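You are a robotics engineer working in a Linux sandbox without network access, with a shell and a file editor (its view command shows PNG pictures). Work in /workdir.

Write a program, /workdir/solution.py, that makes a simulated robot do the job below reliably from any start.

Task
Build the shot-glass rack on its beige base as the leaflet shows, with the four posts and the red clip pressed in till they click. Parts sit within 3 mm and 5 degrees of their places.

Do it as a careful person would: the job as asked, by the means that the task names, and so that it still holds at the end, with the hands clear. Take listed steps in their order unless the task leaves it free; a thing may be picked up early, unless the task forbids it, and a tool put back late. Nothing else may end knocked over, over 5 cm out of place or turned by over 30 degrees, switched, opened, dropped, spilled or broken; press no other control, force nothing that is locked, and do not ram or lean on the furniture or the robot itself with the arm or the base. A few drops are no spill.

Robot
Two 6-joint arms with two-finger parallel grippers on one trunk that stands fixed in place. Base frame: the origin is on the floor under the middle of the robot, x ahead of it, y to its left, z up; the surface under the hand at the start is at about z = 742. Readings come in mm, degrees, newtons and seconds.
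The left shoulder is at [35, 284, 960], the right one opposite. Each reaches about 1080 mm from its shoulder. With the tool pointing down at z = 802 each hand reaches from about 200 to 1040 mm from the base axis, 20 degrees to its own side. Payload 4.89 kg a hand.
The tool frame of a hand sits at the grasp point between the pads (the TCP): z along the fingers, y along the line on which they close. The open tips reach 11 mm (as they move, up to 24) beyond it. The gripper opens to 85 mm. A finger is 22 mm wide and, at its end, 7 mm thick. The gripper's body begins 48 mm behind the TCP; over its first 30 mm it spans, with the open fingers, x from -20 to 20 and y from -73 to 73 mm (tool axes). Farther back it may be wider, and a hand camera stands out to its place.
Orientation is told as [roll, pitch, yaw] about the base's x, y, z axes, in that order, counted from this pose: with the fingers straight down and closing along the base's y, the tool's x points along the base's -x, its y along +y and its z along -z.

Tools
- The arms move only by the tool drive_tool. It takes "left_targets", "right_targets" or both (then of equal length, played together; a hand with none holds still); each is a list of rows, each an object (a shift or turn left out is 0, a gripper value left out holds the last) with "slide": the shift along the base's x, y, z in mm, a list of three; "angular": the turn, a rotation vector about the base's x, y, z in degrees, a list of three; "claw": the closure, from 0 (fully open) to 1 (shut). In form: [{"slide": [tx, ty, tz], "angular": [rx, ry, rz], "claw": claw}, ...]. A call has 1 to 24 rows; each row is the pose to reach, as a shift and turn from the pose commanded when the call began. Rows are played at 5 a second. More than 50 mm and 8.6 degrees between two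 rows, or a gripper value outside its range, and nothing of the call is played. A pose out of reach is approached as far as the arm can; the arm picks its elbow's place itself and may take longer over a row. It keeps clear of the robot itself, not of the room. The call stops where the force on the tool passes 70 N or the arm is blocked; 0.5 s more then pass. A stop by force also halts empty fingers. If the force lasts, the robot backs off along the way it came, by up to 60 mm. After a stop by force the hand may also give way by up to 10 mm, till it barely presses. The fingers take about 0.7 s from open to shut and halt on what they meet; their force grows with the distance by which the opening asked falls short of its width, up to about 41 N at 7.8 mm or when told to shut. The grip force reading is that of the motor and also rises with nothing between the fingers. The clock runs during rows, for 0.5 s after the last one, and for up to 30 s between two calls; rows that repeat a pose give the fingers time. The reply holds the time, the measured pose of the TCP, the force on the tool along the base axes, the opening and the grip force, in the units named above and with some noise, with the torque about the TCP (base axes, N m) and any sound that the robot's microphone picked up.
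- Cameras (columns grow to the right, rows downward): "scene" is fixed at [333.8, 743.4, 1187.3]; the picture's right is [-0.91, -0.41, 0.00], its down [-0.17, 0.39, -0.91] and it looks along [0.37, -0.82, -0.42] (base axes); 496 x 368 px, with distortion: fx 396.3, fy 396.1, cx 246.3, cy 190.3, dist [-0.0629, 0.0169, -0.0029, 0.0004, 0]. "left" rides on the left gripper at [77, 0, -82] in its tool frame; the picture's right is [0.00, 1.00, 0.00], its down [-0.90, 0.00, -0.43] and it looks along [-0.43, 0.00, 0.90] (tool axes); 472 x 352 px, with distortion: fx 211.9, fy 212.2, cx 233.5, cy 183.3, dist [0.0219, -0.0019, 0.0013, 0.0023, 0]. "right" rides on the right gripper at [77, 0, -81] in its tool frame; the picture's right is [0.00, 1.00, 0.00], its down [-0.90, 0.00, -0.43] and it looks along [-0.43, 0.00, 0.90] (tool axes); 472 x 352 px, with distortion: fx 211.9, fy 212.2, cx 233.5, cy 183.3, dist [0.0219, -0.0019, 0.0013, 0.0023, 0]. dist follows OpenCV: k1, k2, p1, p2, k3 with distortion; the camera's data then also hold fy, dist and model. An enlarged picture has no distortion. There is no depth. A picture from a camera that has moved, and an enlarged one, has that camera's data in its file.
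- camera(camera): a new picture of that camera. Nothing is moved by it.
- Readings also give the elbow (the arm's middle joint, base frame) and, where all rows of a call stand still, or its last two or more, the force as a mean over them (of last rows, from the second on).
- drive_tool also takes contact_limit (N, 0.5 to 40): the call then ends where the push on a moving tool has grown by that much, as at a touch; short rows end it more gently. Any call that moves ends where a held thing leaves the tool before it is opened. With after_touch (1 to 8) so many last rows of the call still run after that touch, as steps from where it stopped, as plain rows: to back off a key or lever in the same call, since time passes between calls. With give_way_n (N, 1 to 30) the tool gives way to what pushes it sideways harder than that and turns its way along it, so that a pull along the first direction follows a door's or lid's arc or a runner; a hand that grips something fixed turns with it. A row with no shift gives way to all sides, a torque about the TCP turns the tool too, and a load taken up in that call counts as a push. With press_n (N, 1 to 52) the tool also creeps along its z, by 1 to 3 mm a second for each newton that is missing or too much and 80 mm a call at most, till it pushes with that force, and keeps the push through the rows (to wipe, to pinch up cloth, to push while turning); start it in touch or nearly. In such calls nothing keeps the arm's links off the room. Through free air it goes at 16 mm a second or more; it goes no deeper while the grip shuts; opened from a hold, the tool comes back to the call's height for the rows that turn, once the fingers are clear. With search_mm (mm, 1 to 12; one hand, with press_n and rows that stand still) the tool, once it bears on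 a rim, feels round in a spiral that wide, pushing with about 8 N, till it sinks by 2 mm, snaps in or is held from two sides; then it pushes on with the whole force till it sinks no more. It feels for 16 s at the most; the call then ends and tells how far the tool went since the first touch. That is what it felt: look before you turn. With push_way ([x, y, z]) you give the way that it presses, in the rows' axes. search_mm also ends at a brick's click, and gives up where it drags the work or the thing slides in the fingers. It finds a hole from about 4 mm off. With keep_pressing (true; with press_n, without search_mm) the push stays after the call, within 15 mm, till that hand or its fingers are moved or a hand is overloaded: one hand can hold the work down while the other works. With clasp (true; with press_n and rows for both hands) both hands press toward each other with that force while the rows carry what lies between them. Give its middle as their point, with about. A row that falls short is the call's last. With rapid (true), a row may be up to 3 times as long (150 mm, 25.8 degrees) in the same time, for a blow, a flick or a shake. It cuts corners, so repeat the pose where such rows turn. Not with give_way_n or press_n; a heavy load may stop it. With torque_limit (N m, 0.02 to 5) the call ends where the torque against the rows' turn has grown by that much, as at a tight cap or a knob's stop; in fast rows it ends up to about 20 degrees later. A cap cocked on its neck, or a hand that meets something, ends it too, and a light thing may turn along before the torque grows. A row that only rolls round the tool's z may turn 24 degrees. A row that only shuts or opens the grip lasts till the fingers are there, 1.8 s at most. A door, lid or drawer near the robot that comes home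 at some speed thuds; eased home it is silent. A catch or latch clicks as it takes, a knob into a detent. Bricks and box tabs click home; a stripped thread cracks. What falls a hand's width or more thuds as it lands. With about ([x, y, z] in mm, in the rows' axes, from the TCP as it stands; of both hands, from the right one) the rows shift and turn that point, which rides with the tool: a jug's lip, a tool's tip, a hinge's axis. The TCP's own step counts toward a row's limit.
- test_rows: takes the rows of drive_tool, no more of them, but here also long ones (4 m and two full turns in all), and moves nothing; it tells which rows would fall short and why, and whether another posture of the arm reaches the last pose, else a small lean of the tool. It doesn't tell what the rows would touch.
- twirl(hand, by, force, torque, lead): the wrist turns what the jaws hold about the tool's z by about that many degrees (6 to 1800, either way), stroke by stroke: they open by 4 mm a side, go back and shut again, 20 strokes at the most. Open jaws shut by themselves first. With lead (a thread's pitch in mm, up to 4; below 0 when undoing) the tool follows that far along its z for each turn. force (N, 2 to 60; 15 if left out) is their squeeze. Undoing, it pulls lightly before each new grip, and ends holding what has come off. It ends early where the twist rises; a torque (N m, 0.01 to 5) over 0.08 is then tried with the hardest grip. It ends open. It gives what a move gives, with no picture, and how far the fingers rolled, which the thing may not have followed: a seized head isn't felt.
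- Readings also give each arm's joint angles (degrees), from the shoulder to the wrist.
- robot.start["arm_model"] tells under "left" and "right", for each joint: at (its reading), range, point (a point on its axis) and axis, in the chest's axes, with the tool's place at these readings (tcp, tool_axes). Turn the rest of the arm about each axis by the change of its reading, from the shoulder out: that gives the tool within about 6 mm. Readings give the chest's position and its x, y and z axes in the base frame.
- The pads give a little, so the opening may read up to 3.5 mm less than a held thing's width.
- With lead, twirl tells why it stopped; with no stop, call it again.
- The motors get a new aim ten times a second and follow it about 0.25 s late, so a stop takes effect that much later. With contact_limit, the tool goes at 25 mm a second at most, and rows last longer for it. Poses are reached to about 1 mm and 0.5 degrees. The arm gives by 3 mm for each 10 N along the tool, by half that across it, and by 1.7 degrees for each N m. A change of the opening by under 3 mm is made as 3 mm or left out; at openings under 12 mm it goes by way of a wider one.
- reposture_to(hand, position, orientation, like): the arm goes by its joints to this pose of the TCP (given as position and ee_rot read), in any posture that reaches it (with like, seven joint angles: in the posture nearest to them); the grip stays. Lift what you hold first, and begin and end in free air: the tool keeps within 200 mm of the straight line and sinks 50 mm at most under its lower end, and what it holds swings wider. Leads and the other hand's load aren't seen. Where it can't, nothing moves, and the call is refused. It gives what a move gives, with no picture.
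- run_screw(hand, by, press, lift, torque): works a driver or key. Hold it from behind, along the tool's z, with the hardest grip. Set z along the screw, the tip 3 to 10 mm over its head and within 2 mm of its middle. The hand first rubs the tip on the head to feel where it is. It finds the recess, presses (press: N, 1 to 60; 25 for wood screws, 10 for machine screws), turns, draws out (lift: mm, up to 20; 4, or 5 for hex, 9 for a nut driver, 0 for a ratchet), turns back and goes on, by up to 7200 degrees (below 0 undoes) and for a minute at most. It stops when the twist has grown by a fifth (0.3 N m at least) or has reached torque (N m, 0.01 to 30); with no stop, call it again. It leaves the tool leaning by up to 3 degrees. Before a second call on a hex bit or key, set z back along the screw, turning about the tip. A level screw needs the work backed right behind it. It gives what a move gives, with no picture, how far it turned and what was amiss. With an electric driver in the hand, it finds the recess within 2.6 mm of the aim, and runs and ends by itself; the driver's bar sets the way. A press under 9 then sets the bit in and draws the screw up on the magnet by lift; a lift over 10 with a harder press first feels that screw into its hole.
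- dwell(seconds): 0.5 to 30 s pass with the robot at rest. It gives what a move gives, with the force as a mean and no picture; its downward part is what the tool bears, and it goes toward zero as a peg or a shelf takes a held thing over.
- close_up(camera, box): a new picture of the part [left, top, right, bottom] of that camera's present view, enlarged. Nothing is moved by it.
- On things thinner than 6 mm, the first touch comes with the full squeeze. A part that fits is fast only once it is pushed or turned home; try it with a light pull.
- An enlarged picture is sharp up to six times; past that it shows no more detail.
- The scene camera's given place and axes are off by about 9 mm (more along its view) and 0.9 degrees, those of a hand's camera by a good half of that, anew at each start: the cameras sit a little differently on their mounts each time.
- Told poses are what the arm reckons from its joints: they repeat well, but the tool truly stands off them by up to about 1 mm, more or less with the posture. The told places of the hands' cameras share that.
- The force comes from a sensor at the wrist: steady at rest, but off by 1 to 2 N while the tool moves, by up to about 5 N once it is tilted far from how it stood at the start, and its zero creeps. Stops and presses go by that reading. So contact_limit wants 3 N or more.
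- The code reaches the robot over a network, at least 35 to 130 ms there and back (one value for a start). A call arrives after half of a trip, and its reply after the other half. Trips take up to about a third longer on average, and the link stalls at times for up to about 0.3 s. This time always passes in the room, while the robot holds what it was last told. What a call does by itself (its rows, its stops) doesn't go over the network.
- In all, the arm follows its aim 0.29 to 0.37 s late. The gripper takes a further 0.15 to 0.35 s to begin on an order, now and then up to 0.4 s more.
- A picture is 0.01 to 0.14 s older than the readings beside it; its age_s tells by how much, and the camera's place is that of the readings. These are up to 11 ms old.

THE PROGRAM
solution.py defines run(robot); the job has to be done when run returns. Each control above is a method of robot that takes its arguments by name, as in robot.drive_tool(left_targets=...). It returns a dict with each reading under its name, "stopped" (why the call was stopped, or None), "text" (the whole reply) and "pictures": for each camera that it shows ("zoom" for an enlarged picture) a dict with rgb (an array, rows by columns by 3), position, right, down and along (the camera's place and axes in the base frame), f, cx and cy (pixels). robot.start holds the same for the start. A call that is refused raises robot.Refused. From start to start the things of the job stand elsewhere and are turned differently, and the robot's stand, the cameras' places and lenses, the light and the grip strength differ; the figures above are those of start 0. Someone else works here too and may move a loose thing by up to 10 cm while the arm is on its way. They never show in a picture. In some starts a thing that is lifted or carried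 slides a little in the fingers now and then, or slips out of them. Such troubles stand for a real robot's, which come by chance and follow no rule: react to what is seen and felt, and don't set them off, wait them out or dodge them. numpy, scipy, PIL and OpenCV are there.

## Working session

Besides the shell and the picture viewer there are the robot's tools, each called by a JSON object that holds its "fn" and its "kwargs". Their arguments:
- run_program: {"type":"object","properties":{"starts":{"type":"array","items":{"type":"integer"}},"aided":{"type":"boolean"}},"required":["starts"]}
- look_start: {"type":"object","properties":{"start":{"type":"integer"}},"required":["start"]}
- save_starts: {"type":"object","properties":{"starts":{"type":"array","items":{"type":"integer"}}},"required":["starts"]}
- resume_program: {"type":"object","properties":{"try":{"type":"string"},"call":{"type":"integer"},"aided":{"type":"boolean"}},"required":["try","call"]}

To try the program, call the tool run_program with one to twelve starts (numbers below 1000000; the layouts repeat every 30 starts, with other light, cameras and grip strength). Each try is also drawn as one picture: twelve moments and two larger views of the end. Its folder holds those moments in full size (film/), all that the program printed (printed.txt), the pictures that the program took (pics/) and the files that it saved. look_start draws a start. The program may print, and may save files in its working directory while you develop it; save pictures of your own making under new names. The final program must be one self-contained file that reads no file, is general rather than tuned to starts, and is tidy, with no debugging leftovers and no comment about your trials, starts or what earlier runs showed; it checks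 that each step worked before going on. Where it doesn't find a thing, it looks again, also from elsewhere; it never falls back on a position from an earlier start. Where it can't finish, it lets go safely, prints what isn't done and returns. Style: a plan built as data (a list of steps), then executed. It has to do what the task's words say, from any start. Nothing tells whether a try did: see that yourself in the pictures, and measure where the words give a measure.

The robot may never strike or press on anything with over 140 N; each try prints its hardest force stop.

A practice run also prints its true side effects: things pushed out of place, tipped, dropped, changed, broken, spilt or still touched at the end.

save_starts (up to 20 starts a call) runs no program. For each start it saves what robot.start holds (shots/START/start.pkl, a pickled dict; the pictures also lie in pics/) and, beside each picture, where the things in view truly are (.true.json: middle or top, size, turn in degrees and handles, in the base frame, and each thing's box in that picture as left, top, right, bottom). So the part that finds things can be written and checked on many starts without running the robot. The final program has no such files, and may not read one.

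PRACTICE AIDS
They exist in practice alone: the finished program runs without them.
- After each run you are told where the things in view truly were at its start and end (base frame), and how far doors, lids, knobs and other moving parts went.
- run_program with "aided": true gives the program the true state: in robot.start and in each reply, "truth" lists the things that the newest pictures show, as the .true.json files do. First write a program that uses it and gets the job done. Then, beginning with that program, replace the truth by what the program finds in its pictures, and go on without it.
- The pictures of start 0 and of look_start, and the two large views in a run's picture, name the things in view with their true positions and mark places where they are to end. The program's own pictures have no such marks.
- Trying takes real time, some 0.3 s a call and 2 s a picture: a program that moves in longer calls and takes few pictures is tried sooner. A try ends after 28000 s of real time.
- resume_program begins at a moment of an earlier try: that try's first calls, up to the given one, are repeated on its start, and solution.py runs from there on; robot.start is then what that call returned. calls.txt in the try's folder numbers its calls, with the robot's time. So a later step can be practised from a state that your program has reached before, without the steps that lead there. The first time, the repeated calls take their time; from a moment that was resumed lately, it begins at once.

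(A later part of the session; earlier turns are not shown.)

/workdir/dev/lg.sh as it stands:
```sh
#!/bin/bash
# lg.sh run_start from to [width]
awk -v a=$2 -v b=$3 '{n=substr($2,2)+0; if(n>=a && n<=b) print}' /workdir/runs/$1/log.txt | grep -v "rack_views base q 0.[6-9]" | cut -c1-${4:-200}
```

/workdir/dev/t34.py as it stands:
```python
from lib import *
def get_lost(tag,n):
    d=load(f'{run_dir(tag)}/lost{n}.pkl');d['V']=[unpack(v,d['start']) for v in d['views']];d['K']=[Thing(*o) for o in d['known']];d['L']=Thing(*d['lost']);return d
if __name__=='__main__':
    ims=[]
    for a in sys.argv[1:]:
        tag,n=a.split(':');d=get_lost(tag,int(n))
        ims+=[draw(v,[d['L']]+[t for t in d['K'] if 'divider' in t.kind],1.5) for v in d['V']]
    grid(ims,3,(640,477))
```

```bash
cd /workdir; for d in runs/018_start*; do echo "$d snaps $(grep -c 'heard: snap' $d/log.txt) troubles $(grep -c TROUBLE $d/log.txt)"; done; grep -E "FORCED|TROUBLE|^ +[0-9]+ #[0-9]+ (lost|nudge|put_down)" runs/018_start12/log.txt runs/018_start19/log.txt | cut -c14-260
```

```text
runs/018_start12 snaps 0 troubles 13
runs/018_start14 snaps 5 troubles 5
runs/018_start18 snaps 5 troubles 15
runs/018_start19 snaps 0 troubles 13
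runs/018_start22 snaps 5 troubles 22
runs/018_start24 snaps 5 troubles 7
runs/018_start7 snaps 5 troubles 7
runs/018_start9 snaps 5 troubles 13
t12/log.txt:  100 #49 FORCED DROP long divider right [ 534.4 -182.2  911.2] rack [550.3  98.8 761.9]
t12/log.txt:  102 #50 TROUBLE the long divider slipped out of the jaws
t12/log.txt:  159 #81 lost long divider True [ 585.4 -279.3  771.5] 0.74 [0.  0.2 1. ] [([555.0, -177.0, 771.0], 0, 16.0), ([584.0, -274.0, 771.0], 0, 16.0)]
t12/log.txt:  203 #88 TROUBLE the jaws did not close on the long divider
t12/log.txt:  268 #122 lost long divider True [ 555.4 -179.6  771.1] 0.62 [-0.  -0.1  1. ] [([538.0, -115.0, 771.0], 0, 17.0), ([557.0, -181.0, 771.0], 0, 17.0), ([586.0, -279.0, 771.0], 0, 17.0)]
t12/log.txt:  402 #178 TROUBLE the jaws did not close on the long divider
t12/log.txt:  474 #213 lost long divider False [ 587.2 -284.2  771.5] 0.83 [0.  0.2 1. ] [([587.0, -281.0, 771.0], 0, 17.0)]
t12/log.txt:  494 #224 FORCED DROP long divider right [ 543.3 -139.9  910.5] rack [550.7 100.6 761.8]
t12/log.txt:  496 #225 TROUBLE the long divider slipped out of the jaws
t12/log.txt:  554 #256 lost long divider False [ 558.6 -124.3  879.8] 1 [-0. -0.  1.] []
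t12/log.txt:  595 #262 TROUBLE the fingers met something on their way to the long divider
t12/log.txt:  658 #296 lost long divider True [ 582.5 -267.2  777.4] 0.62 [-0.   0.7  0.7] [([583.0, -267.0, 778.0], 45, 17.0)]
t12/log.txt:  700 #302 TROUBLE the fingers met something on their way to the long divider
t12/log.txt:  763 #336 lost long divider False [ 582.5 -267.2  777.4] 0.62 [-0.   0.7  0.7] [([583.0, -267.0, 778.0], 45, 17.0)]
t12/log.txt:  800 #343 TROUBLE the fingers met something on their way to the long divider
t12/log.txt:  868 #378 lost long divider False [ 582.3 -267.1  777.4] 0.69 [-0.   0.7  0.7] [([583.0, -267.0, 778.0], 45, 17.0)]
t12/log.txt:  900 #385 TROUBLE the fingers met something on their way to the long divider
t12/log.txt:  966 #420 lost long divider False [ 582.4 -267.3  777.4] 0.68 [-0.   0.7  0.7] [([583.0, -267.0, 778.0], 45, 17.0)]
t12/log.txt:  998 #426 TROUBLE the fingers met something on their way to the long divider
t12/log.txt: 1063 #460 lost long divider False [ 582.2 -267.1  777.4] 0.66 [-0.   0.7  0.7] [([583.0, -269.0, 778.0], 45, 17.0)]
t12/log.txt: 1063 #460 nudge  25.83 [ 467.  -303.5  783.2] [19.6  5.9  0. ] False
t12/log.txt: 1157 #499 lost long divider True [ 600.4 -263.3  777.2] 0.64 [0.  0.7 0.7] [([600.0, -264.0, 778.0], 45, 17.0)]
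t12/log.txt: 1199 #505 TROUBLE the fingers met something on their way to the long divider
t12/log.txt: 1262 #539 lost long divider True [ 600.2 -263.2  777.5] 0.67 [0.  0.7 0.7] [([600.0, -264.0, 778.0], 45, 17.0)]
t12/log.txt: 1308 #546 TROUBLE the fingers met something on their way to the long divider
t12/log.txt: 1376 #581 lost long divider False [ 600.2 -263.2  777.5] 0.67 [0.  0.7 0.7] [([600.0, -264.0, 778.0], 45, 17.0)]
t12/log.txt: 1403 #585 TROUBLE the long divider does not lie as it did
t12/log.txt: 1464 #617 lost long divider False [ 600.1 -263.5  777.4] 0.63 [0.  0.7 0.7] [([600.0, -264.0, 778.0], 45, 17.0)]
t12/log.txt: 1511 #624 TROUBLE the fingers met something on their way to the long divider
t12/log.txt: 1575 #659 lost long divider False [ 600.1 -263.5  777.4] 0.65 [0.  0.7 0.7] [([600.0, -264.0, 778.0], 45, 17.0)]
t12/log.txt: 1575 #659 nudge  25.50 [ 716.4 -228.2  783.2] [-31.6  -9.6   0. ] False
t12/log.txt: 1683 #698 lost long divider True [ 571.3 -272.4  777.4] 0.65 [0.  0.7 0.7] [([571.0, -272.0, 778.0], 45, 17.0)]
t19/log.txt:   94 #50 FORCED DROP long divider right [503.  -70.9 911.3] rack [527.  -27.4 762.3]
t19/log.txt:   95 #51 TROUBLE the long divider slipped out of the jaws
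t19/log.txt:  149 #82 lost long divider False [524.7 -70.2 880.1] 1 [-0.  0.  1.] []
t19/log.txt:  247 #124 TROUBLE no long divider is found that the hands can take to its seat
t19/log.txt:  313 #157 lost long divider True [ 515.4 -242.1  763.7] 0.90 [-0.  1. -0.] [([516.0, -242.0, 763.0], 90, -1.0)]
t19/log.txt:  313 #157 nudge  9.76 [ 515.4 -242.1  789.5] [ 0.7 30.   0. ] True
t19/log.txt:  412 #195 lost long divider True [ 517.3 -220.1  755.1] 0.87 [ 0.  -0.9 -0.5] [([517.0, -220.0, 755.0], 118, 3.0)]
t19/log.txt:  412 #195 TROUBLE no long divider is found that the hands can take to its seat
t19/log.txt:  477 #225 lost long divider False [ 517.3 -220.1  755.1] 0.87 [ 0.  -0.9 -0.5] [([517.0, -220.0, 755.0], 118, 3.0)]
t19/log.txt:  477 #225 TROUBLE no long divider is found that the hands can take to its seat
t19/log.txt:  532 #255 lost long divider False [ 517.3 -220.1  755.1] 0.87 [ 0.  -0.9 -0.5] [([517.0, -220.0, 755.0], 118, 3.0)]
t19/log.txt:  532 #255 TROUBLE no long divider is found that the hands can take to its seat
t19/log.txt:  585 #285 lost long divider False [ 517.3 -220.1  755.1] 0.87 [ 0.  -0.9 -0.5] [([517.0, -220.0, 755.0], 118, 3.0)]
t19/log.txt:  585 #285 TROUBLE no long divider is found that the hands can take to its seat
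t19/log.txt:  636 #315 lost long divider False [ 517.3 -220.1  755.1] 0.87 [ 0.  -0.9 -0.5] [([517.0, -220.0, 755.0], 118, 3.0)]
t19/log.txt:  636 #315 TROUBLE no long divider is found that the hands can take to its seat
t19/log.txt:  691 #345 lost long divider False [ 517.3 -220.1  755.1] 0.87 [ 0.  -0.9 -0.5] [([517.0, -220.0, 755.0], 118, 3.0)]
t19/log.txt:  691 #345 TROUBLE no long divider is found that the hands can take to its seat
t19/log.txt:  746 #375 lost long divider False [ 517.3 -220.1  755.1] 0.87 [ 0.  -0.9 -0.5] [([517.0, -220.0, 755.0], 118, 3.0)]
t19/log.txt:  746 #375 TROUBLE no long divider is found that the hands can take to its seat
t19/log.txt:  799 #405 lost long divider False [ 517.3 -220.1  755.1] 0.87 [ 0.  -0.9 -0.5] [([517.0, -220.0, 755.0], 118, 3.0)]
t19/log.txt:  799 #405 TROUBLE no long divider is found that the hands can take to its seat
t19/log.txt:  854 #435 lost long divider False [ 517.3 -220.1  755.1] 0.87 [ 0.  -0.9 -0.5] [([517.0, -220.0, 755.0], 118, 3.0)]
t19/log.txt:  854 #435 TROUBLE no long divider is found that the hands can take to its seat
t19/log.txt:  909 #465 lost long divider False [ 517.3 -220.1  755.1] 0.87 [ 0.  -0.9 -0.5] [([517.0, -220.0, 755.0], 118, 3.0)]
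t19/log.txt:  909 #465 TROUBLE no long divider is found that the hands can take to its seat
t19/log.txt:  964 #495 lost long divider False [ 517.3 -220.1  755.1] 0.87 [ 0.  -0.9 -0.5] [([517.0, -220.0, 755.0], 118, 3.0)]
t19/log.txt:  964 #495 TROUBLE no long divider is found that the hands can take to its seat
```

```bash
cd /workdir && dev/lg.sh 018_start12 50 90 220; echo ...; dev/lg.sh 018_start12 172 179 220; echo ...; dev/lg.sh 018_start12 256 345 220
```

```text
  102 #50     R {} 1.00 gap 0.00 F [0.3, 0.2, -0.7] z 911.20 
  102 #50 TROUBLE the long divider slipped out of the jaws
  108 #53 survey long divider
  119 #73 find_lost
  119 #73 examine long divider
  159 #81 lost long divider True [ 585.4 -279.3  771.5] 0.74 [0.  0.2 1. ] [([555.0, -177.0, 771.0], 0, 16.0), ([584.0, -274.0, 771.0], 0, 16.0)]
  159 #81 base [552.9  98.9 740.9] 0.74 ccli 70 (726 -39); dhol 57 (563 -208); llea 100 (893 -19); ldiv 83 (555 -177); ldiv 83 (535 -111); ldiv 74 (585 -279); lrai 70 (606 274); lrai 68 (609 368); nnei 100 (713 627); ppo
  159 #81 pick long divider 
  196 #84     R {'contact_limit': 12}  gap 20.10 F [-0.7, -0.1, 0.4] z 870.40 
  196 #85   fit003 pick long divider q 0.83 [ 0.3  0.2  0.  -0.   0.  -0. ]
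  196 #85   fit004 pick long divider q 0 [0. 0. 0. 0. 0. 0.]
  201 #87     R {'contact_limit': 5}  gap 20.10 F [-0.9, -0.3, 0.9] z 801.80 
  203 #88     R {} 1.00 gap 6.10 F [-0.7, 1.4, 0.8] z 801.80 
  203 #88 TROUBLE the jaws did not close on the long divider
...
  395 #174     L {'contact_limit': 12}  gap 19.70 F [0.8, 1.4, -0.5] z 870.10 
  395 #175   fit024 pick long divider q 0.79 [-0.1  2.4 -0.  -0.  -0.  -0.4]
  395 #175   fit025 pick long divider q 0 [0. 0. 0. 0. 0. 0.]
  400 #177     L {'contact_limit': 5}  gap 19.70 F [0.8, 1.7, -0.7] z 801.10 
  402 #178     L {} 1.00 gap 6.10 F [1.4, 0.7, -0.1] z 801.20 
  402 #178 TROUBLE the jaws did not close on the long divider
...
  554 #256 lost long divider False [ 558.6 -124.3  879.8] 1 [-0. -0.  1.] []
  554 #256 base [553.2  99.9 740.8] 0.60 ccli 70 (726 -39); dhol 65 (567 -216); llea 100 (893 -19); ldiv 37 (577 -250); lrai 70 (605 274); lrai 68 (608 369); nnei 100 (713 627); ppos 88 (736 111); ppos 86 (739 60); ppos 
  554 #256   route long divider [ 577.3 -250.4  770.9] 0.37 8.4 right0 w4 open20  right0
  554 #256 pick long divider 
  591 #259     R {'contact_limit': 12}  gap 19.70 F [0.3, 0.2, 0.5] z 871.50 
  591 #260   fit028 pick long divider q 0.60 [ 0.   0.7 -0.  -0.  -0.   0.2]
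  591 #260   fit029 pick long divider q 0 [0. 0. 0. 0. 0. 0.]
  595 #262     R {'contact_limit': 5}  gap 19.70 F [0.9, -1.5, 0.9] z 813.70 stopped in row 11 (right hand): touch
  595 #262 TROUBLE the fingers met something on their way to the long divider
  605 #268 survey long divider
  616 #288 find_lost
  616 #288 examine long divider
  658 #296 lost long divider True [ 582.5 -267.2  777.4] 0.62 [-0.   0.7  0.7] [([583.0, -267.0, 778.0], 45, 17.0)]
  658 #296 base [553.7 100.2 740.9] 0.63 ccli 61 (725 -38); dhol 78 (567 -216); llea 100 (893 -19); ldiv 62 (583 -267); lrai 71 (606 275); lrai 65 (611 369); nnei 100 (713 627); ppos 80 (733 161); ppos 76 (736 110); ppos
  658 #296   route long divider [ 582.5 -267.2  777.4] 0.62 21.6 right46 w4 open20  right12
  658 #296   route [-16.8  -5.1   0. ] long divider [ 582.5 -267.2  777.4] 0.62 21.3 right44 w4 open20  right0
  658 #296   route [-28.7  -8.7   0. ] long divider [ 582.5 -267.2  777.4] 0.62 21.3 right44 w4 open20  right0
  658 #296   route [16.8  5.1  0. ] long divider [ 582.5 -267.2  777.4] 0.62 21.2 right44 w4 open20  right0
  658 #296   route [28.7  8.7  0. ] long divider [ 582.5 -267.2  777.4] 0.62 21.2 right44 w4 open20  right0
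  658 #296 pick long divider 
  696 #299     R {'contact_limit': 12}  gap 19.70 F [-1.5, -1.1, 2.4] z 852.30 
  696 #300   fit030 pick long divider q 0.49 [ 0.2  0.2 -0.   0.  -0.  -0.2]
  696 #300   fit031 pick long divider q 0 [0. 0. 0. 0. 0. 0.]
  700 #302     R {'contact_limit': 5}  gap 19.70 F [-0.8, -0.8, 4.1] z 824.80 stopped in row 7 (right hand): touch
  700 #302 TROUBLE the fingers met something on their way to the long divider
  710 #308 survey long divider
  722 #328 find_lost
  722 #328 examine long divider
  763 #336 lost long divider False [ 582.5 -267.2  777.4] 0.62 [-0.   0.7  0.7] [([583.0, -267.0, 778.0], 45, 17.0)]
  763 #336 base [553.8  99.9 740.9] 0.76 ccli 58 (726 -39); dhol 39 (538 -119); llea 100 (893 -19); ldiv 69 (582 -267); lrai 66 (608 369); lrai 65 (605 274); nnei 100 (713 627); ppos 80 (734 160); ppos 80 (739 60); ppos 
  763 #336   route long divider [ 582.3 -267.1  777.4] 0.69 21.6 left44 w4 open20  left0
  763 #336   route [-16.7  -5.1   0. ] long divider [ 582.3 -267.1  777.4] 0.69 20.9 right44 w4 open20  right0
  763 #336   route [-28.7  -8.7   0. ] long divider [ 582.3 -267.1  777.4] 0.69 20.9 right44 w4 open20  right0
  763 #336   route [-47.9 -14.5   0. ] long divider [ 582.3 -267.1  777.4] 0.69 20.9 right44 w4 open20  right0
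  763 #336   route [16.7  5.1  0. ] long divider [ 582.3 -267.1  777.4] 0.69 20.9 right44 w4 open20  right0
  763 #336   route [28.7  8.7  0. ] long divider [ 582.3 -267.1  777.4] 0.69 21.0 right44 w4 open20  right0
  763 #336   route [47.9 14.5  0. ] long divider [ 582.3 -267.1  777.4] 0.69 21.0 right44 w4 open20  right0
  763 #336 pick long divider 
  796 #340     L {'contact_limit': 12}  gap 20.10 F [0.8, 4.7, -2.0] z 855.60 
  796 #341   fit032 pick long divider q 0.83 [-0.4  1.  -0.  -0.  -0.  -0.2]
  796 #341   fit033 pick long divider q 0 [0. 0. 0. 0. 0. 0.]
  800 #343     L {'contact_limit': 5}  gap 20.10 F [0.7, 5.0, 0.5] z 824.40 stopped in row 8 (left hand): touch
  800 #343 TROUBLE the fingers met something on their way to the long divider
```

```bash
cd /workdir/dev && python t34.py 018_start12:0 018_start12:4 018_start19:2
```

```text
(no output)
```

View /tmp/a.png

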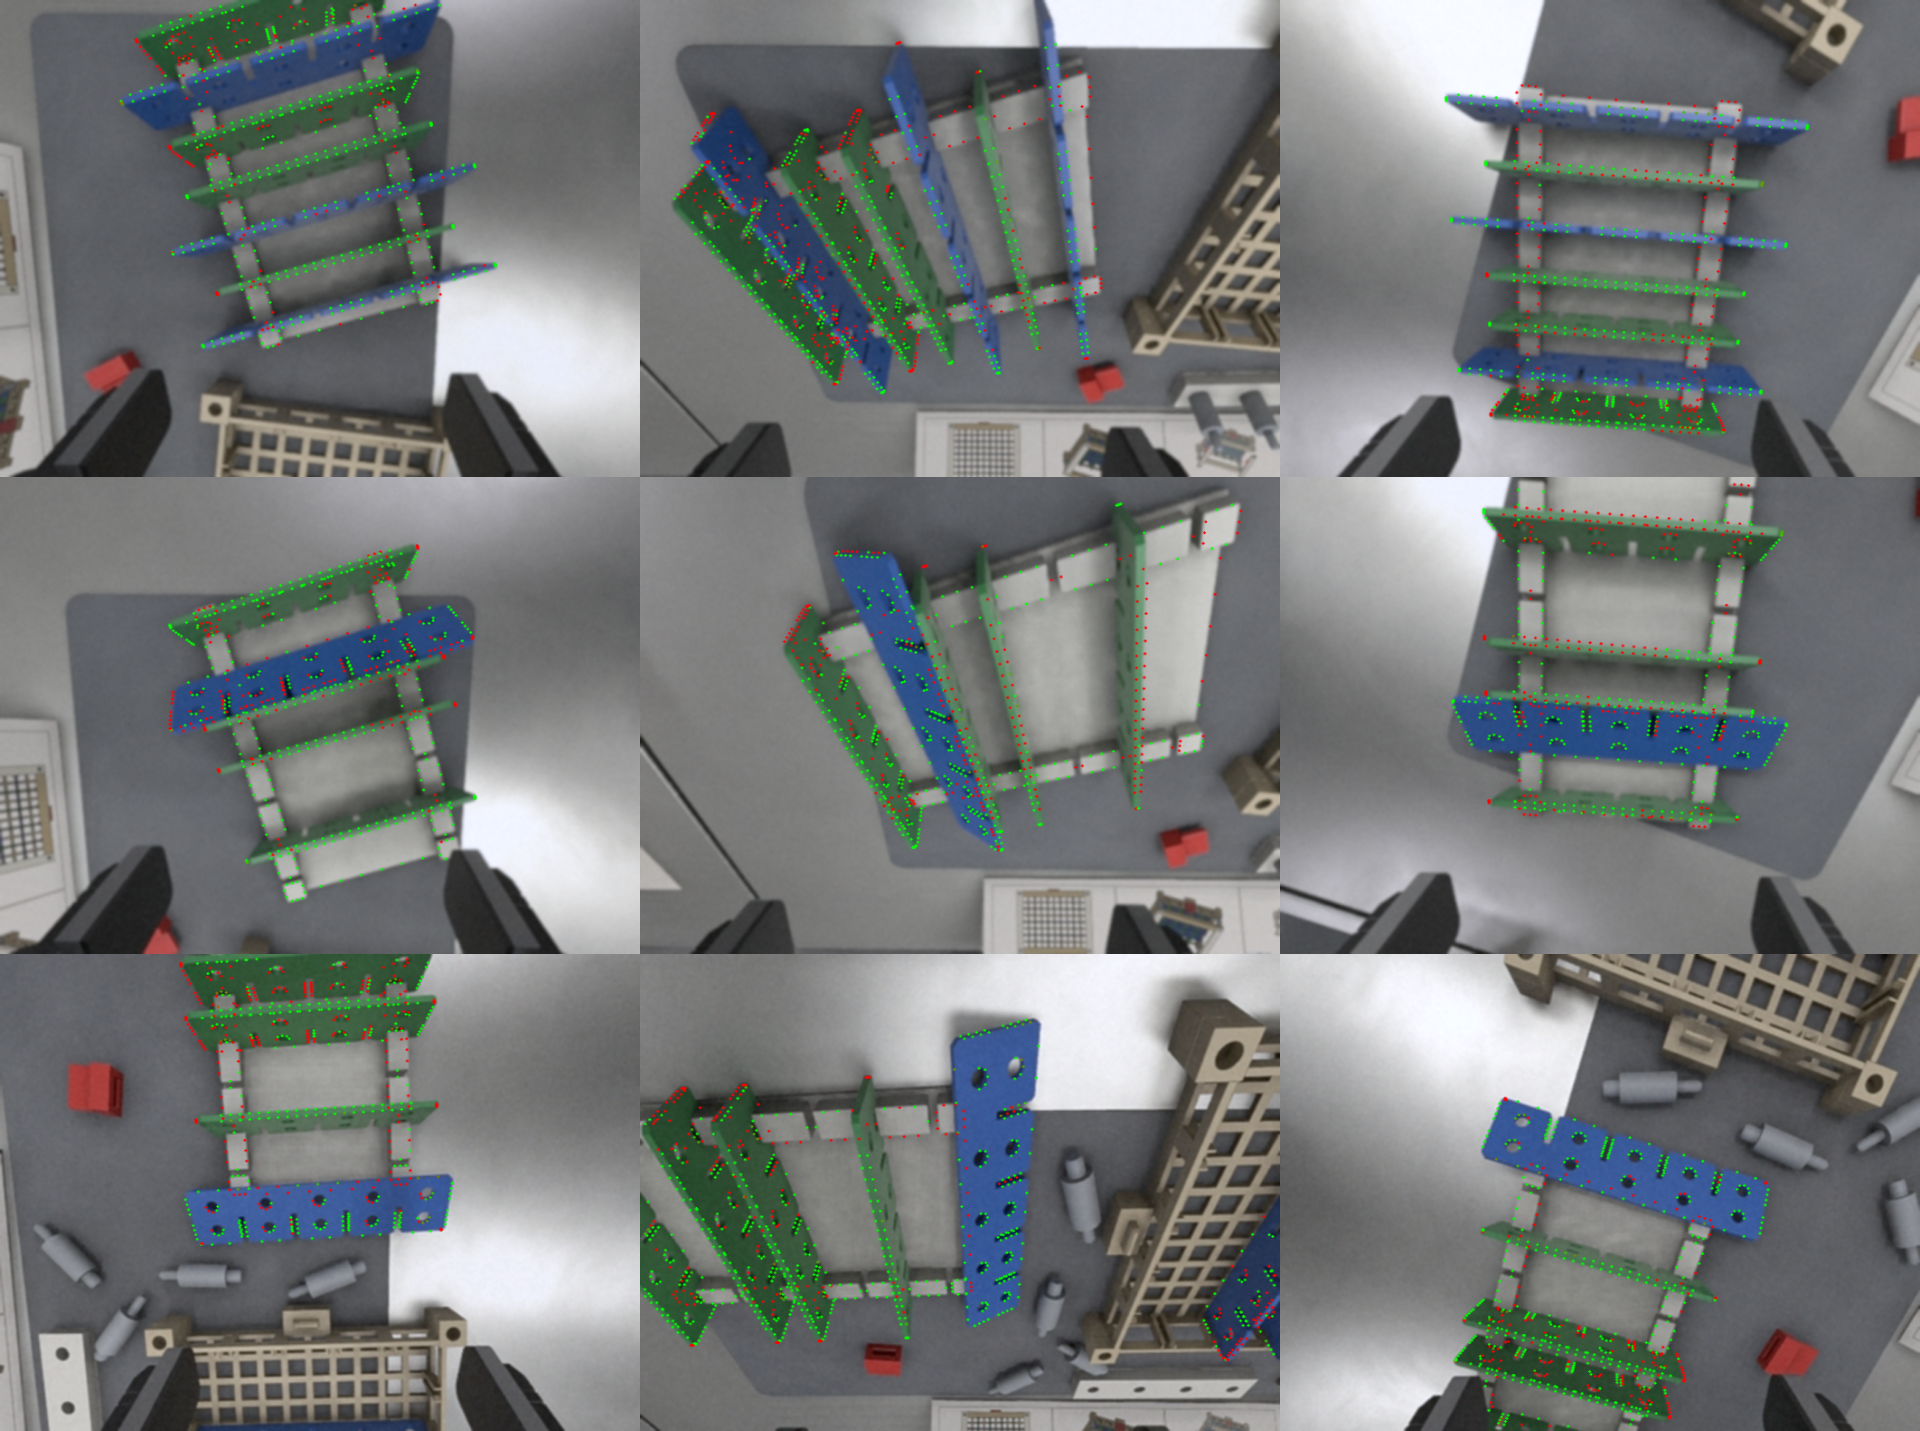

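```bash
cd /workdir && for s in 18 22 9 24 7; do echo == $s; grep -E "FORCED|TROUBLE|^ +[0-9]+ #[0-9]+ (lost|nudge|put_down)" runs/018_start$s/log.txt | grep -v "slipped out" | sed -E 's/ rack \[.*//; s/ +/ /g; s/\.[0-9]+\]/]/g' | cut -c1-125 | grep -v "lost .* False .* 1 \[" ; done
```

```text
== 18
 94 #48 FORCED DROP long divider right [ 551. -424.3 872]
 397 #202 FORCED DROP short divider right [ 574.5 -177.9 910]
 510 #247 TROUBLE the fingers met something on their way to the short divider
 565 #279 lost short divider True [ 611.8 -315.8 780] 0.50 [-0. -0.7 -0] [([602.0, -294.0, 772], 5, -13.0), ([611.0, -316.0, 
 602 #283 TROUBLE the short divider does not lie as it did
 661 #315 lost short divider False [ 611.8 -315.8 780] 0.50 [-0. -0.7 -0] [([602.0, -294.0, 772], 5, -13.0), ([611.0, -316.0,
 706 #322 TROUBLE the fingers met something on their way to the short divider
 768 #355 lost short divider True [ 612.4 -315. 780] 0.54 [ 0. -0.7 -0] [([602.0, -293.0, 772], 5, -13.0), ([612.0, -315.0, 7
 768 #355 nudge 19.47 [ 515.4 -292.8 786] [32.2 -7.3 0. ] False
 873 #394 lost short divider True [ 644.5 -323.7 776] 0.58 [-0.1 0.7 0] [([602.0, -294.0, 772], 5, -13.0), ([644.0, -323.0, 7
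 926 #402 TROUBLE the jaws did not close on the short divider
 989 #437 lost short divider False [ 644.5 -323.7 776] 0.58 [-0.1 0.7 0] [([602.0, -294.0, 772], 5, -14.0), ([642.0, -325.0, 
 1048 #464 TROUBLE the short divider does not lie as it did
 1108 #497 lost short divider True [ 637. -336.8 761] 0.88 [-0.1 1. -0. ] [([636.0, -336.0, 761], 90, -12.0)]
 1289 #579 FORCED DROP post left [749.2 81.8 910]
 1523 #700 FORCED DROP post right [ 721.3 -273.8 923]
 1676 #777 TROUBLE the fingers met something on their way to the post
 1730 #811 lost post False [712.5 143. 751] 0.65 [ 0. 1. -0.] [([712.0, 143.0, 752], 90, 95.0), ([700.0, 47.0, 807], 0, 116.0
 1752 #817 TROUBLE the fingers met something on their way to the post
 1808 #851 lost post False [712.7 142.6 751] 0.89 [ 0. 1. -0.] [([712.0, 143.0, 752], 90, 95.0), ([700.0, 47.0, 807], 0, 116.
 1830 #857 TROUBLE the fingers met something on their way to the post
 1884 #891 lost post False [712.7 142.7 751] 0.90 [ 0. 1. -0.] [([712.0, 143.0, 752], 90, 95.0), ([700.0, 47.0, 807], 0, 116.
 1916 #897 TROUBLE the fingers met something on their way to the post
 1970 #931 lost post False [712.6 142.7 751] 0.90 [ 0. 1. -0.] [([712.0, 143.0, 752], 90, 95.0), ([700.0, 47.0, 807], 0, 116.
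 1970 #931 nudge 28.09 [713.1 138.4 784] [-1.4 16.7 0. ] True
 2068 #969 lost post False [712.8 142.5 751] 0.88 [ 0. 1. -0.] [([711.0, 157.0, 751], 90, 95.0), ([700.0, 47.0, 807], 0, 116.
 2068 #969 nudge 28.82 [711.2 160.8 784] [ 1.4 -16.7 0. ] True
 2164 #1007 lost post False [711.6 156.6 751] 0.93 [ 0. 1. -0.] [([712.0, 149.0, 751], 90, 95.0), ([700.0, 47.0, 807], 0, 116
 2207 #1013 TROUBLE the fingers met something on their way to the post
 2260 #1047 lost post False [712.1 148.8 751] 0.93 [ 0. 1. -0.] [([712.0, 149.0, 751], 90, 95.0), ([700.0, 47.0, 807], 0, 116
 2260 #1047 nudge 21.53 [662.8 144.5 766] [32.9 2.7 0. ] False
 2361 #1086 lost post False [712.1 148.6 751] 0.93 [ 0. 1. -0.] [([742.0, 152.0, 751], 90, 95.0), ([700.0, 47.0, 807], 0, 116
 2361 #1086 nudge 14.95 [692.8 147. 766] [52.8 4.3 0. ] False
 2464 #1125 lost post False [742.1 151. 751] 0.87 [ 0. 1. -0.] [([792.0, 155.0, 751], 90, 94.0), ([700.0, 47.0, 807], 0, 116.
 2464 #1125 nudge 9.68 [790.8 162.3 784] [ 2.1 -27.9 0. ] True
 2560 #1163 lost post False [791.3 155.4 751] 0.80 [-0. 1. -0.] [([793.0, 138.0, 751], 90, -86.0)]
 2729 #1254 FORCED DROP short rail left [601. 286.2 836]
== 22
 85 #43 TROUBLE the long divider does not lie as it did
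 142 #75 lost long divider False [ 657.3 -255.5 770] 0.54 [-0. -0. 1.] [([657.0, -255.0, 771], 0, 3.0), ([660.0, -323.0, 771]
 217 #101 TROUBLE the long divider does not lie as it did
 276 #133 lost long divider True [ 664.4 -428.3 771] 0.80 [-0. 0.2 1. ] [([660.0, -323.0, 771], 0, 3.0), ([665.0, -425.0, 771
 303 #137 TROUBLE the long divider does not lie as it did
 361 #169 lost long divider False [ 664.4 -428.3 771] 0.80 [-0. 0.2 1. ] [([660.0, -323.0, 771], 0, 3.0), ([665.0, -425.0, 77
 402 #174 TROUBLE the long divider does not lie as it did
 464 #207 lost long divider False [ 660.4 -321.2 771] 0.59 [0. 0. 1.] [([660.0, -323.0, 771], 0, 3.0), ([665.0, -425.0, 771],
 512 #218 FORCED DROP long divider right [ 623.6 -254. 910]
 612 #256 TROUBLE the fingers met something on their way to the long divider
 672 #290 lost long divider True [ 607.1 -371.9 781] 0.91 [0. 0.6 0] [([660.0, -323.0, 771], 0, 3.0), ([607.0, -373.0, 782], 
 713 #297 TROUBLE the jaws did not close on the long divider
 773 #331 lost long divider True [ 608.7 -369.1 783] 0.86 [0. 0.5 0] [([661.0, -326.0, 771], 0, 3.0), ([609.0, -370.0, 784], 
 797 #335 TROUBLE the long divider does not lie as it did
 856 #367 lost long divider True [ 608.9 -368.6 784] 0.87 [0. 0.5 0] [([661.0, -326.0, 771], 0, 3.0), ([609.0, -370.0, 784], 
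 897 #375 TROUBLE the jaws did not close on the long divider
 960 #410 lost long divider True [ 661.9 -336.3 777] 0.82 [0.1 0.2 1. ] [([661.0, -330.0, 771], 0, 2.0), ([609.0, -373.0, 785
 997 #414 TROUBLE the long divider does not lie as it did
 1052 #446 lost long divider False [ 661.9 -336.3 777] 0.82 [0.1 0.2 1. ] [([661.0, -330.0, 771], 0, 2.0), ([609.0, -373.0, 7
 1060 #450 TROUBLE the long divider does not lie as it did
 1117 #482 lost long divider False [ 660. -329.5 770] 0.82 [-0. -0. 1.] [([661.0, -330.0, 771], 0, 2.0), ([609.0, -373.0, 785
 1178 #511 TROUBLE the jaws did not close on the long divider
 1240 #545 lost long divider True [ 615.7 -377.7 782] 0.90 [0.1 0.5 0] [([616.0, -378.0, 783], 31, -2.0)]
 1340 #591 FORCED DROP short divider right [ 644.9 -212.3 910]
 1483 #657 FORCED DROP short divider right [ 646.5 -399.7 871]
 1541 #690 lost short divider True [ 664. -422.2 768] 0.53 [-0.1 0.9 0] [([666.0, -294.0, 763], 90, 14.0), ([664.0, -424.0, 7
 1581 #694 TROUBLE the short divider does not lie as it did
 1636 #726 lost short divider False [ 664. -422.2 768] 0.53 [-0.1 0.9 0] [([666.0, -294.0, 763], 90, 14.0), ([664.0, -424.0, 
 1716 #756 TROUBLE no short divider is found that the hands can take to its seat
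 1786 #789 lost short divider False [ 663.7 -424.2 758] 0.54 [0. 0.9 0] [([666.0, -294.0, 763], 90, 14.0), ([664.0, -424.0, 7
 1786 #789 TROUBLE no short divider is found that the hands can take to its seat
 1868 #819 lost short divider False [ 663.7 -424.2 758] 0.54 [0. 0.9 0] [([666.0, -294.0, 763], 90, 14.0), ([664.0, -424.0, 7
 1911 #826 lost short divider False [ 663.8 -421.5 755] 0.39 [-0. 1. -0] [([666.0, -294.0, 763], 90, 14.0), ([664.0, -424.0, 
 1911 #826 TROUBLE no short divider is found that the hands can take to its seat
 1994 #856 lost short divider True [ 664.1 -423.1 763] 0.83 [-0. 1. 0.] [([666.0, -294.0, 763], 90, 14.0), ([664.0, -424.0, 7
 2072 #889 TROUBLE no short divider is found that the hands can take to its seat
 2143 #922 lost short divider False [ 666.2 -291.5 760] 0.45 [-0. 1. -0] [([666.0, -294.0, 763], 90, 14.0)]
 2143 #922 TROUBLE no short divider is found that the hands can take to its seat
 2225 #952 lost short divider True [ 665.8 -292.6 763] 0.84 [-0. 1. 0.] [([666.0, -294.0, 763], 90, 14.0)]
 2400 #1034 FORCED DROP post left [761.7 -1. 910]
 2451 #1066 lost post True [816.4 83.3 751] 0.79 [-1. -0. 0.] [([749.0, 25.0, 752], 90, -92.0), ([816.0, 83.0, 751], 90, -178
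 2841 #1269 FORCED DROP long rail left [718.8 126.7 910]
== 9
 100 #50 FORCED DROP long divider right [ 519.2 -120.9 910]
 159 #82 lost long divider True [ 467.1 -162.2 755] 0.83 [-0.1 1. 0. ] [([467.0, -162.0, 754], 90, -3.0), ([513.0, -274.0, 77
 299 #148 FORCED DROP long divider right [ 510. -218.3 911]
 361 #180 lost long divider True [ 569. -309.8 780] 0.75 [-0. 0.5 0] [([570.0, -313.0, 782], 41, 10.0)]
 409 #187 TROUBLE the jaws did not close on the long divider
 473 #221 lost long divider True [ 569.4 -312.2 781] 0.91 [-0. 0.6 0] [([570.0, -312.0, 782], 40, 10.0)]
 516 #229 TROUBLE the jaws did not close on the long divider
 581 #264 lost long divider False [ 569.4 -312.2 781] 0.91 [-0. 0.6 0] [([570.0, -313.0, 782], 39, 11.0)]
 608 #272 TROUBLE the jaws did not close on the long divider
 676 #307 lost long divider False [ 569.2 -312.7 781] 0.86 [-0. 0.6 0] [([570.0, -315.0, 782], 37, 10.0)]
 699 #314 TROUBLE the jaws did not close on the long divider
 762 #348 lost long divider True [ 569.5 -318.6 782] 0.89 [-0.1 0.6 0] [([570.0, -319.0, 783], 35, 11.0)]
 806 #356 TROUBLE the jaws did not close on the long divider
 877 #391 lost long divider False [ 569.5 -318.6 782] 0.89 [-0.1 0.6 0] [([570.0, -320.0, 782], 36, 12.0)]
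 900 #398 TROUBLE the jaws did not close on the long divider
 964 #432 lost long divider False [ 569. -319.2 782] 0.83 [-0.1 0.6 0] [([569.0, -319.0, 783], 33, 12.0)]
 986 #439 TROUBLE the jaws did not close on the long divider
 1050 #473 lost long divider False [ 568.7 -319.3 782] 0.74 [-0.1 0.6 0] [([570.0, -320.0, 783], 35, 12.0)]
 1078 #481 TROUBLE the jaws did not close on the long divider
 1148 #516 lost long divider True [ 568.8 -320.4 782] 0.89 [-0.1 0.5 0] [([569.0, -320.0, 782], 34, 13.0)]
 1414 #645 FORCED DROP clip right [ 771.3 -151.5 911. ]
 1768 #832 FORCED DROP post right [ 757.9 -220.6 911]
 1946 #912 FORCED DROP long rail left [546. 175.5 910]
== 24
 225 #124 FORCED DROP short divider left [591.9 54.6 910]
 285 #156 lost short divider True [644.8 -22.3 743] 0.89 [ 0. 1. -0.] [([646.0, -22.0, 743], 90, 14.0)]
 285 #156 nudge 18.86 [644.8 -22.3 769] [-29.2 -7.1 0. ] True
 386 #194 lost short divider True [618.5 -30.5 743] 0.89 [0. 1. 0.] [([617.0, -29.0, 743], 90, 14.0)]
 419 #200 TROUBLE the fingers met something on their way to the short divider
 480 #234 lost short divider False [618.5 -30.5 743] 0.89 [0. 1. 0.] [([617.0, -29.0, 743], 90, 14.0)]
 567 #266 FORCED DROP short divider right [ 644.9 -211.8 909]
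 716 #331 FORCED DROP short divider left [624.7 -35.3 910]
 775 #363 lost short divider True [ 676.3 -128.5 763] 0.61 [0. 1. 0.] [([617.0, -29.0, 743], 90, 14.0), ([675.0, -127.0, 763]
 775 #363 nudge 9.85 [ 676.3 -128.5 789] [-49.7 -5.7 0. ] True
 881 #401 lost short divider True [617.5 -30.6 743] 0.87 [-0. 1. -0.] [([617.0, -29.0, 743], 90, 14.0), ([637.0, -131.0, 763]
 881 #401 nudge 19.87 [617.5 -30.6 768] [-17. -4.2 0. ] True
 979 #439 lost short divider True [601.4 -34.6 743] 0.89 [ 0. 1. -0.] [([600.0, -33.0, 743], 90, 14.0), ([637.0, -131.0, 763]
 1012 #445 TROUBLE the fingers met something on their way to the short divider
 1072 #479 lost short divider True [ 638.6 -132.7 762] 0.60 [0. 1. 0.] [([600.0, -33.0, 743], 90, 14.0), ([637.0, -131.0, 763
 1163 #516 nudge 9.81 [601.5 -34.7 769] [-48.5 -12. 0. ] True
 1249 #556 lost short divider True [554.2 -47. 743] 0.82 [-0. 1. -0.] [([553.0, -45.0, 743], 90, 14.0)]
 1249 #556 nudge 10.82 [554.2 -47. 769] [-48.6 -11.9 0. ] True
 1344 #594 lost short divider True [506.5 -57.9 743] 0.86 [-0. 1. -0.] [([506.0, -56.0, 743], 90, 14.0)]
 1550 #694 FORCED DROP post left [781.1 142.5 873. ]
 1693 #765 nudge 9.67 [801.2 277.4 784] [ 9.1 26.5 0. ] True
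 1801 #804 lost post False [803.5 284. 750] 0.63 [ 0. 1. -0.] [([811.0, 308.0, 751], 90, 71.0), ([684.0, 277.0, 807], 0, 111.
 1926 #854 FORCED DROP post left [823.6 148.9 840]
== 7
 135 #70 FORCED DROP long divider right [ 523.2 -187.5 872. ]
 195 #103 lost long divider True [ 547.7 -200.2 778. ] 0.56 [0. 0.7 0] [([547.0, -201.0, 778], 45, 10.0)]
 195 #103 nudge 17.18 [ 541.9 -167.6 784. ] [ 3.6 -20.2 0. ] False
 302 #142 lost long divider False [ 547.7 -200.2 778. ] 0.56 [0. 0.7 0] [([546.0, -200.0, 771], 0, 10.0)]
 433 #213 FORCED DROP long divider right [ 554. -369.4 872. ]
 980 #514 FORCED DROP post left [846.2 266.8 837]
 1149 #594 FORCED DROP long rail left [585.8 174.1 839]
 1278 #662 FORCED DROP long rail left [585.6 274.8 911. ]
 1354 #700 TROUBLE the fingers met something on their way to the long rail
 1404 #734 lost long rail False [610. 263.9 749] 0.74 [0. 0. 1.] [([609.0, 264.0, 749], 0, -2.0)]
```

```bash
cd /workdir && grep -h -B1 "did not close" runs/018_start*/log.txt | grep -o "gap [0-9.]* F [^z]*" | tr '\n' ';'; echo; grep -h -B3 "does not lie" runs/018_start*/log.txt | grep -E "fit[0-9]+ pick" | cut -c1-110; echo; grep -h -E "fit[0-9]+ pick .* divider" runs/01[5678]_start*/log.txt | awk '{print $8}' | python -c "
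import sys,numpy as np
q=np.array([float(x) for x in sys.stdin]);print(np.histogram(q,np.r_[0,0.001,np.arange(.1,1.01,.05)]))"
```

```text
gap 6.10 F [-0.7, 1.4, 0.8] ;gap 6.10 F [1.4, 0.7, -0.1] ;gap 13.70 F [-1.4, 0.7, 6.2] ;gap 9.00 F [1.5, 5.2, 7.7] ;gap 9.90 F [2.4, 1.9, 1.3] ;gap 10.20 F [1.8, 5.8, 8.8] ;gap 8.10 F [-1.8, -0.4, 3.8] ;gap 7.60 F [-1.1, 0.6, 4.5] ;gap 16.50 F [-1.9, 0.6, 3.2] ;gap 10.00 F [-2.0, 1.5, 4.9] ;gap 8.10 F [-0.2, 0.7, 3.9] ;gap 13.50 F [-0.2, 1.7, 3.7] ;gap 8.90 F [-1.5, -0.1, 2.1] ;gap 12.40 F [0.1, -2.0, 4.0] ;
 1403 #585   fit042 pick long divider q 0.33 [-1.5  1.5 -0.   0.  -0.  -1.3]
 1403 #585   fit043 pick long divider q 0 [0. 0. 0. 0. 0. 0.]
  602 #283   fit047 pick short divider q 0.41 [-0.3  1.1 -0.  -0.  -0.   0.9]
  602 #283   fit048 pick short divider q 0.48 [-0.8 -1.2 -0.   0.  -0.  -0.8]
 1048 #464   fit061 pick short divider q 0.04 [ -6.9 -12.6   0.    0.    0.   -2.5]
 1048 #464   fit062 pick short divider q 0 [0. 0. 0. 0. 0. 0.]
   85 #43   fit001 pick long divider q 0.14 [-24.6  -2.1   0.   -0.   -0.    0.4]
   85 #43   fit002 pick long divider q 0 [0. 0. 0. 0. 0. 0.]
  217 #101   fit011 pick long divider q 0.02 [-30.9   0.7   0.    0.    0.    2.2]
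  217 #101   fit012 pick long divider q 0 [0. 0. 0. 0. 0. 0.]
  303 #137   fit013 pick long divider q 0.27 [ 4.2 -0.2 -0.   0.  -0.  -0.2]
  303 #137   fit014 pick long divider q 0 [0. 0. 0. 0. 0. 0.]
  402 #174   fit015 pick long divider q 0.03 [-11.6   1.8  -0.    0.   -0.    2.9]
  402 #174   fit016 pick long divider q 0 [0. 0. 0. 0. 0. 0.]
  797 #335   fit023 pick long divider q 0 [0. 0. 0. 0. 0. 0.]
  797 #335   fit024 pick long divider q 0 [0. 0. 0. 0. 0. 0.]
  997 #414   fit027 pick long divider q 0.06 [15.1 -2.9  0.  -0.   0.  -1.7]
  997 #414   fit028 pick long divider q 0 [0. 0. 0. 0. 0. 0.]
 1060 #450   fit029 pick long divider q 0.14 [-16.   -0.2   0.    0.   -0.    0. ]
 1060 #450   fit030 pick long divider q 0 [0. 0. 0. 0. 0. 0.]
 1581 #694   fit070 pick short divider q 0.29 [ 2.2 -5.1 -0.  -0.  -0.  -2.6]
 1581 #694   fit071 pick short divider q 0.24 [ 0.6 -6.   0.   0.  -0.   0.8]

(array([ 92,   6,   3,   0,   5,   7,   2,   2,  19,  12,  10,  24,   5,
        10,  28,  12, 167,  20,   2,   0]), array([0.0e+00, 1.0e-03, 1.0e-01, 1.5e-01, 2.0e-01, 2.5e-01, 3.0e-01,
       3.5e-01, 4.0e-01, 4.5e-01, 5.0e-01, 5.5e-01, 6.0e-01, 6.5e-01,
       7.0e-01, 7.5e-01, 8.0e-01, 8.5e-01, 9.0e-01, 9.5e-01, 1.0e+00]))
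```

```bash
cd /workdir && dev/lg.sh 018_start22 0 44 200 | tail -12; head -12 runs/015_start22/log.txt | cut -c1-200; cd runs/018_start22/fits && python -c "
import cv2,numpy as np
ims=[cv2.imread('%03d.jpg'%n)[:, :708] for n in (1,11,15,29)]
cv2.imwrite('/tmp/a.png',np.vstack([np.hstack(ims[:2]),np.hstack(ims[2:])]))"
```

```text
    0 #0 DROPS [1, 3, 4, 8, 13]
    7 #4 survey long divider
   53 #39 base [635.8 -85.1 740.6] 1 ccli 67 (811 -206); dhol 69 (661 -357); llea 100 (993 -73); ldiv 54 (657 -256); ldiv 52 (659 -321); ldiv 52 (665 -423); lrai 67 (759 236); lrai 62 (749 126); nnei 
   53 #39 pick long divider 
   85 #42     R {'contact_limit': 12}  gap 20.50 F [0.3, 0.0, -0.1] z 872.00 
   85 #43   fit001 pick long divider q 0.14 [-24.6  -2.1   0.   -0.   -0.    0.4]
   85 #43   fit002 pick long divider q 0 [0. 0. 0. 0. 0. 0.]
   85 #43 TROUBLE the long divider does not lie as it did
    7 #4 survey long divider
   53 #39 base [635.8 -85.2 740.7] 1 ccli 65 (811 -206); dhol 44 (662 -355); llea 100 (997 -74); ldiv 58 (665 -322); ldiv 54 (657 -253); ldiv 53 (665 -423); lrai 71 (758 236); lrai 68 (750 125); nnei 
   53 #39 pick long divider 
   87 #42     R {'contact_limit': 12}  gap 20.50 F [0.4, 0.0, -0.2] z 871.70 
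   87 #43   fit001 pick long divider q 0.57 [-5.4  0.8  0.  -0.  -0.  -0.1]
   92 #45     R {'contact_limit': 5}  gap 20.50 F [0.4, -0.2, 0.0] z 801.50 
   94 #46     R {} 1.00 gap 3.80 F [0.6, -0.1, 1.0] z 801.60 
   95 #47 place  long divider
  101 #50     R {'contact_limit': 12}  gap 3.80 F [0.4, 0.2, -0.3] z 852.30 
  105 #53   fit002 rack_views base q 0.94 [-0.1  0.2  0.  -0.   0.  -0. ]
  105 #53   fit003 rack_views base q 0.97 [ 0.8 -0.8  0.3 -0.1 -0.1  0.1]
  105 #53   fit004 measure_load long divider q 0.83 [ 5.6  1.  -0.4  0.4 -0.2  0.2]
```

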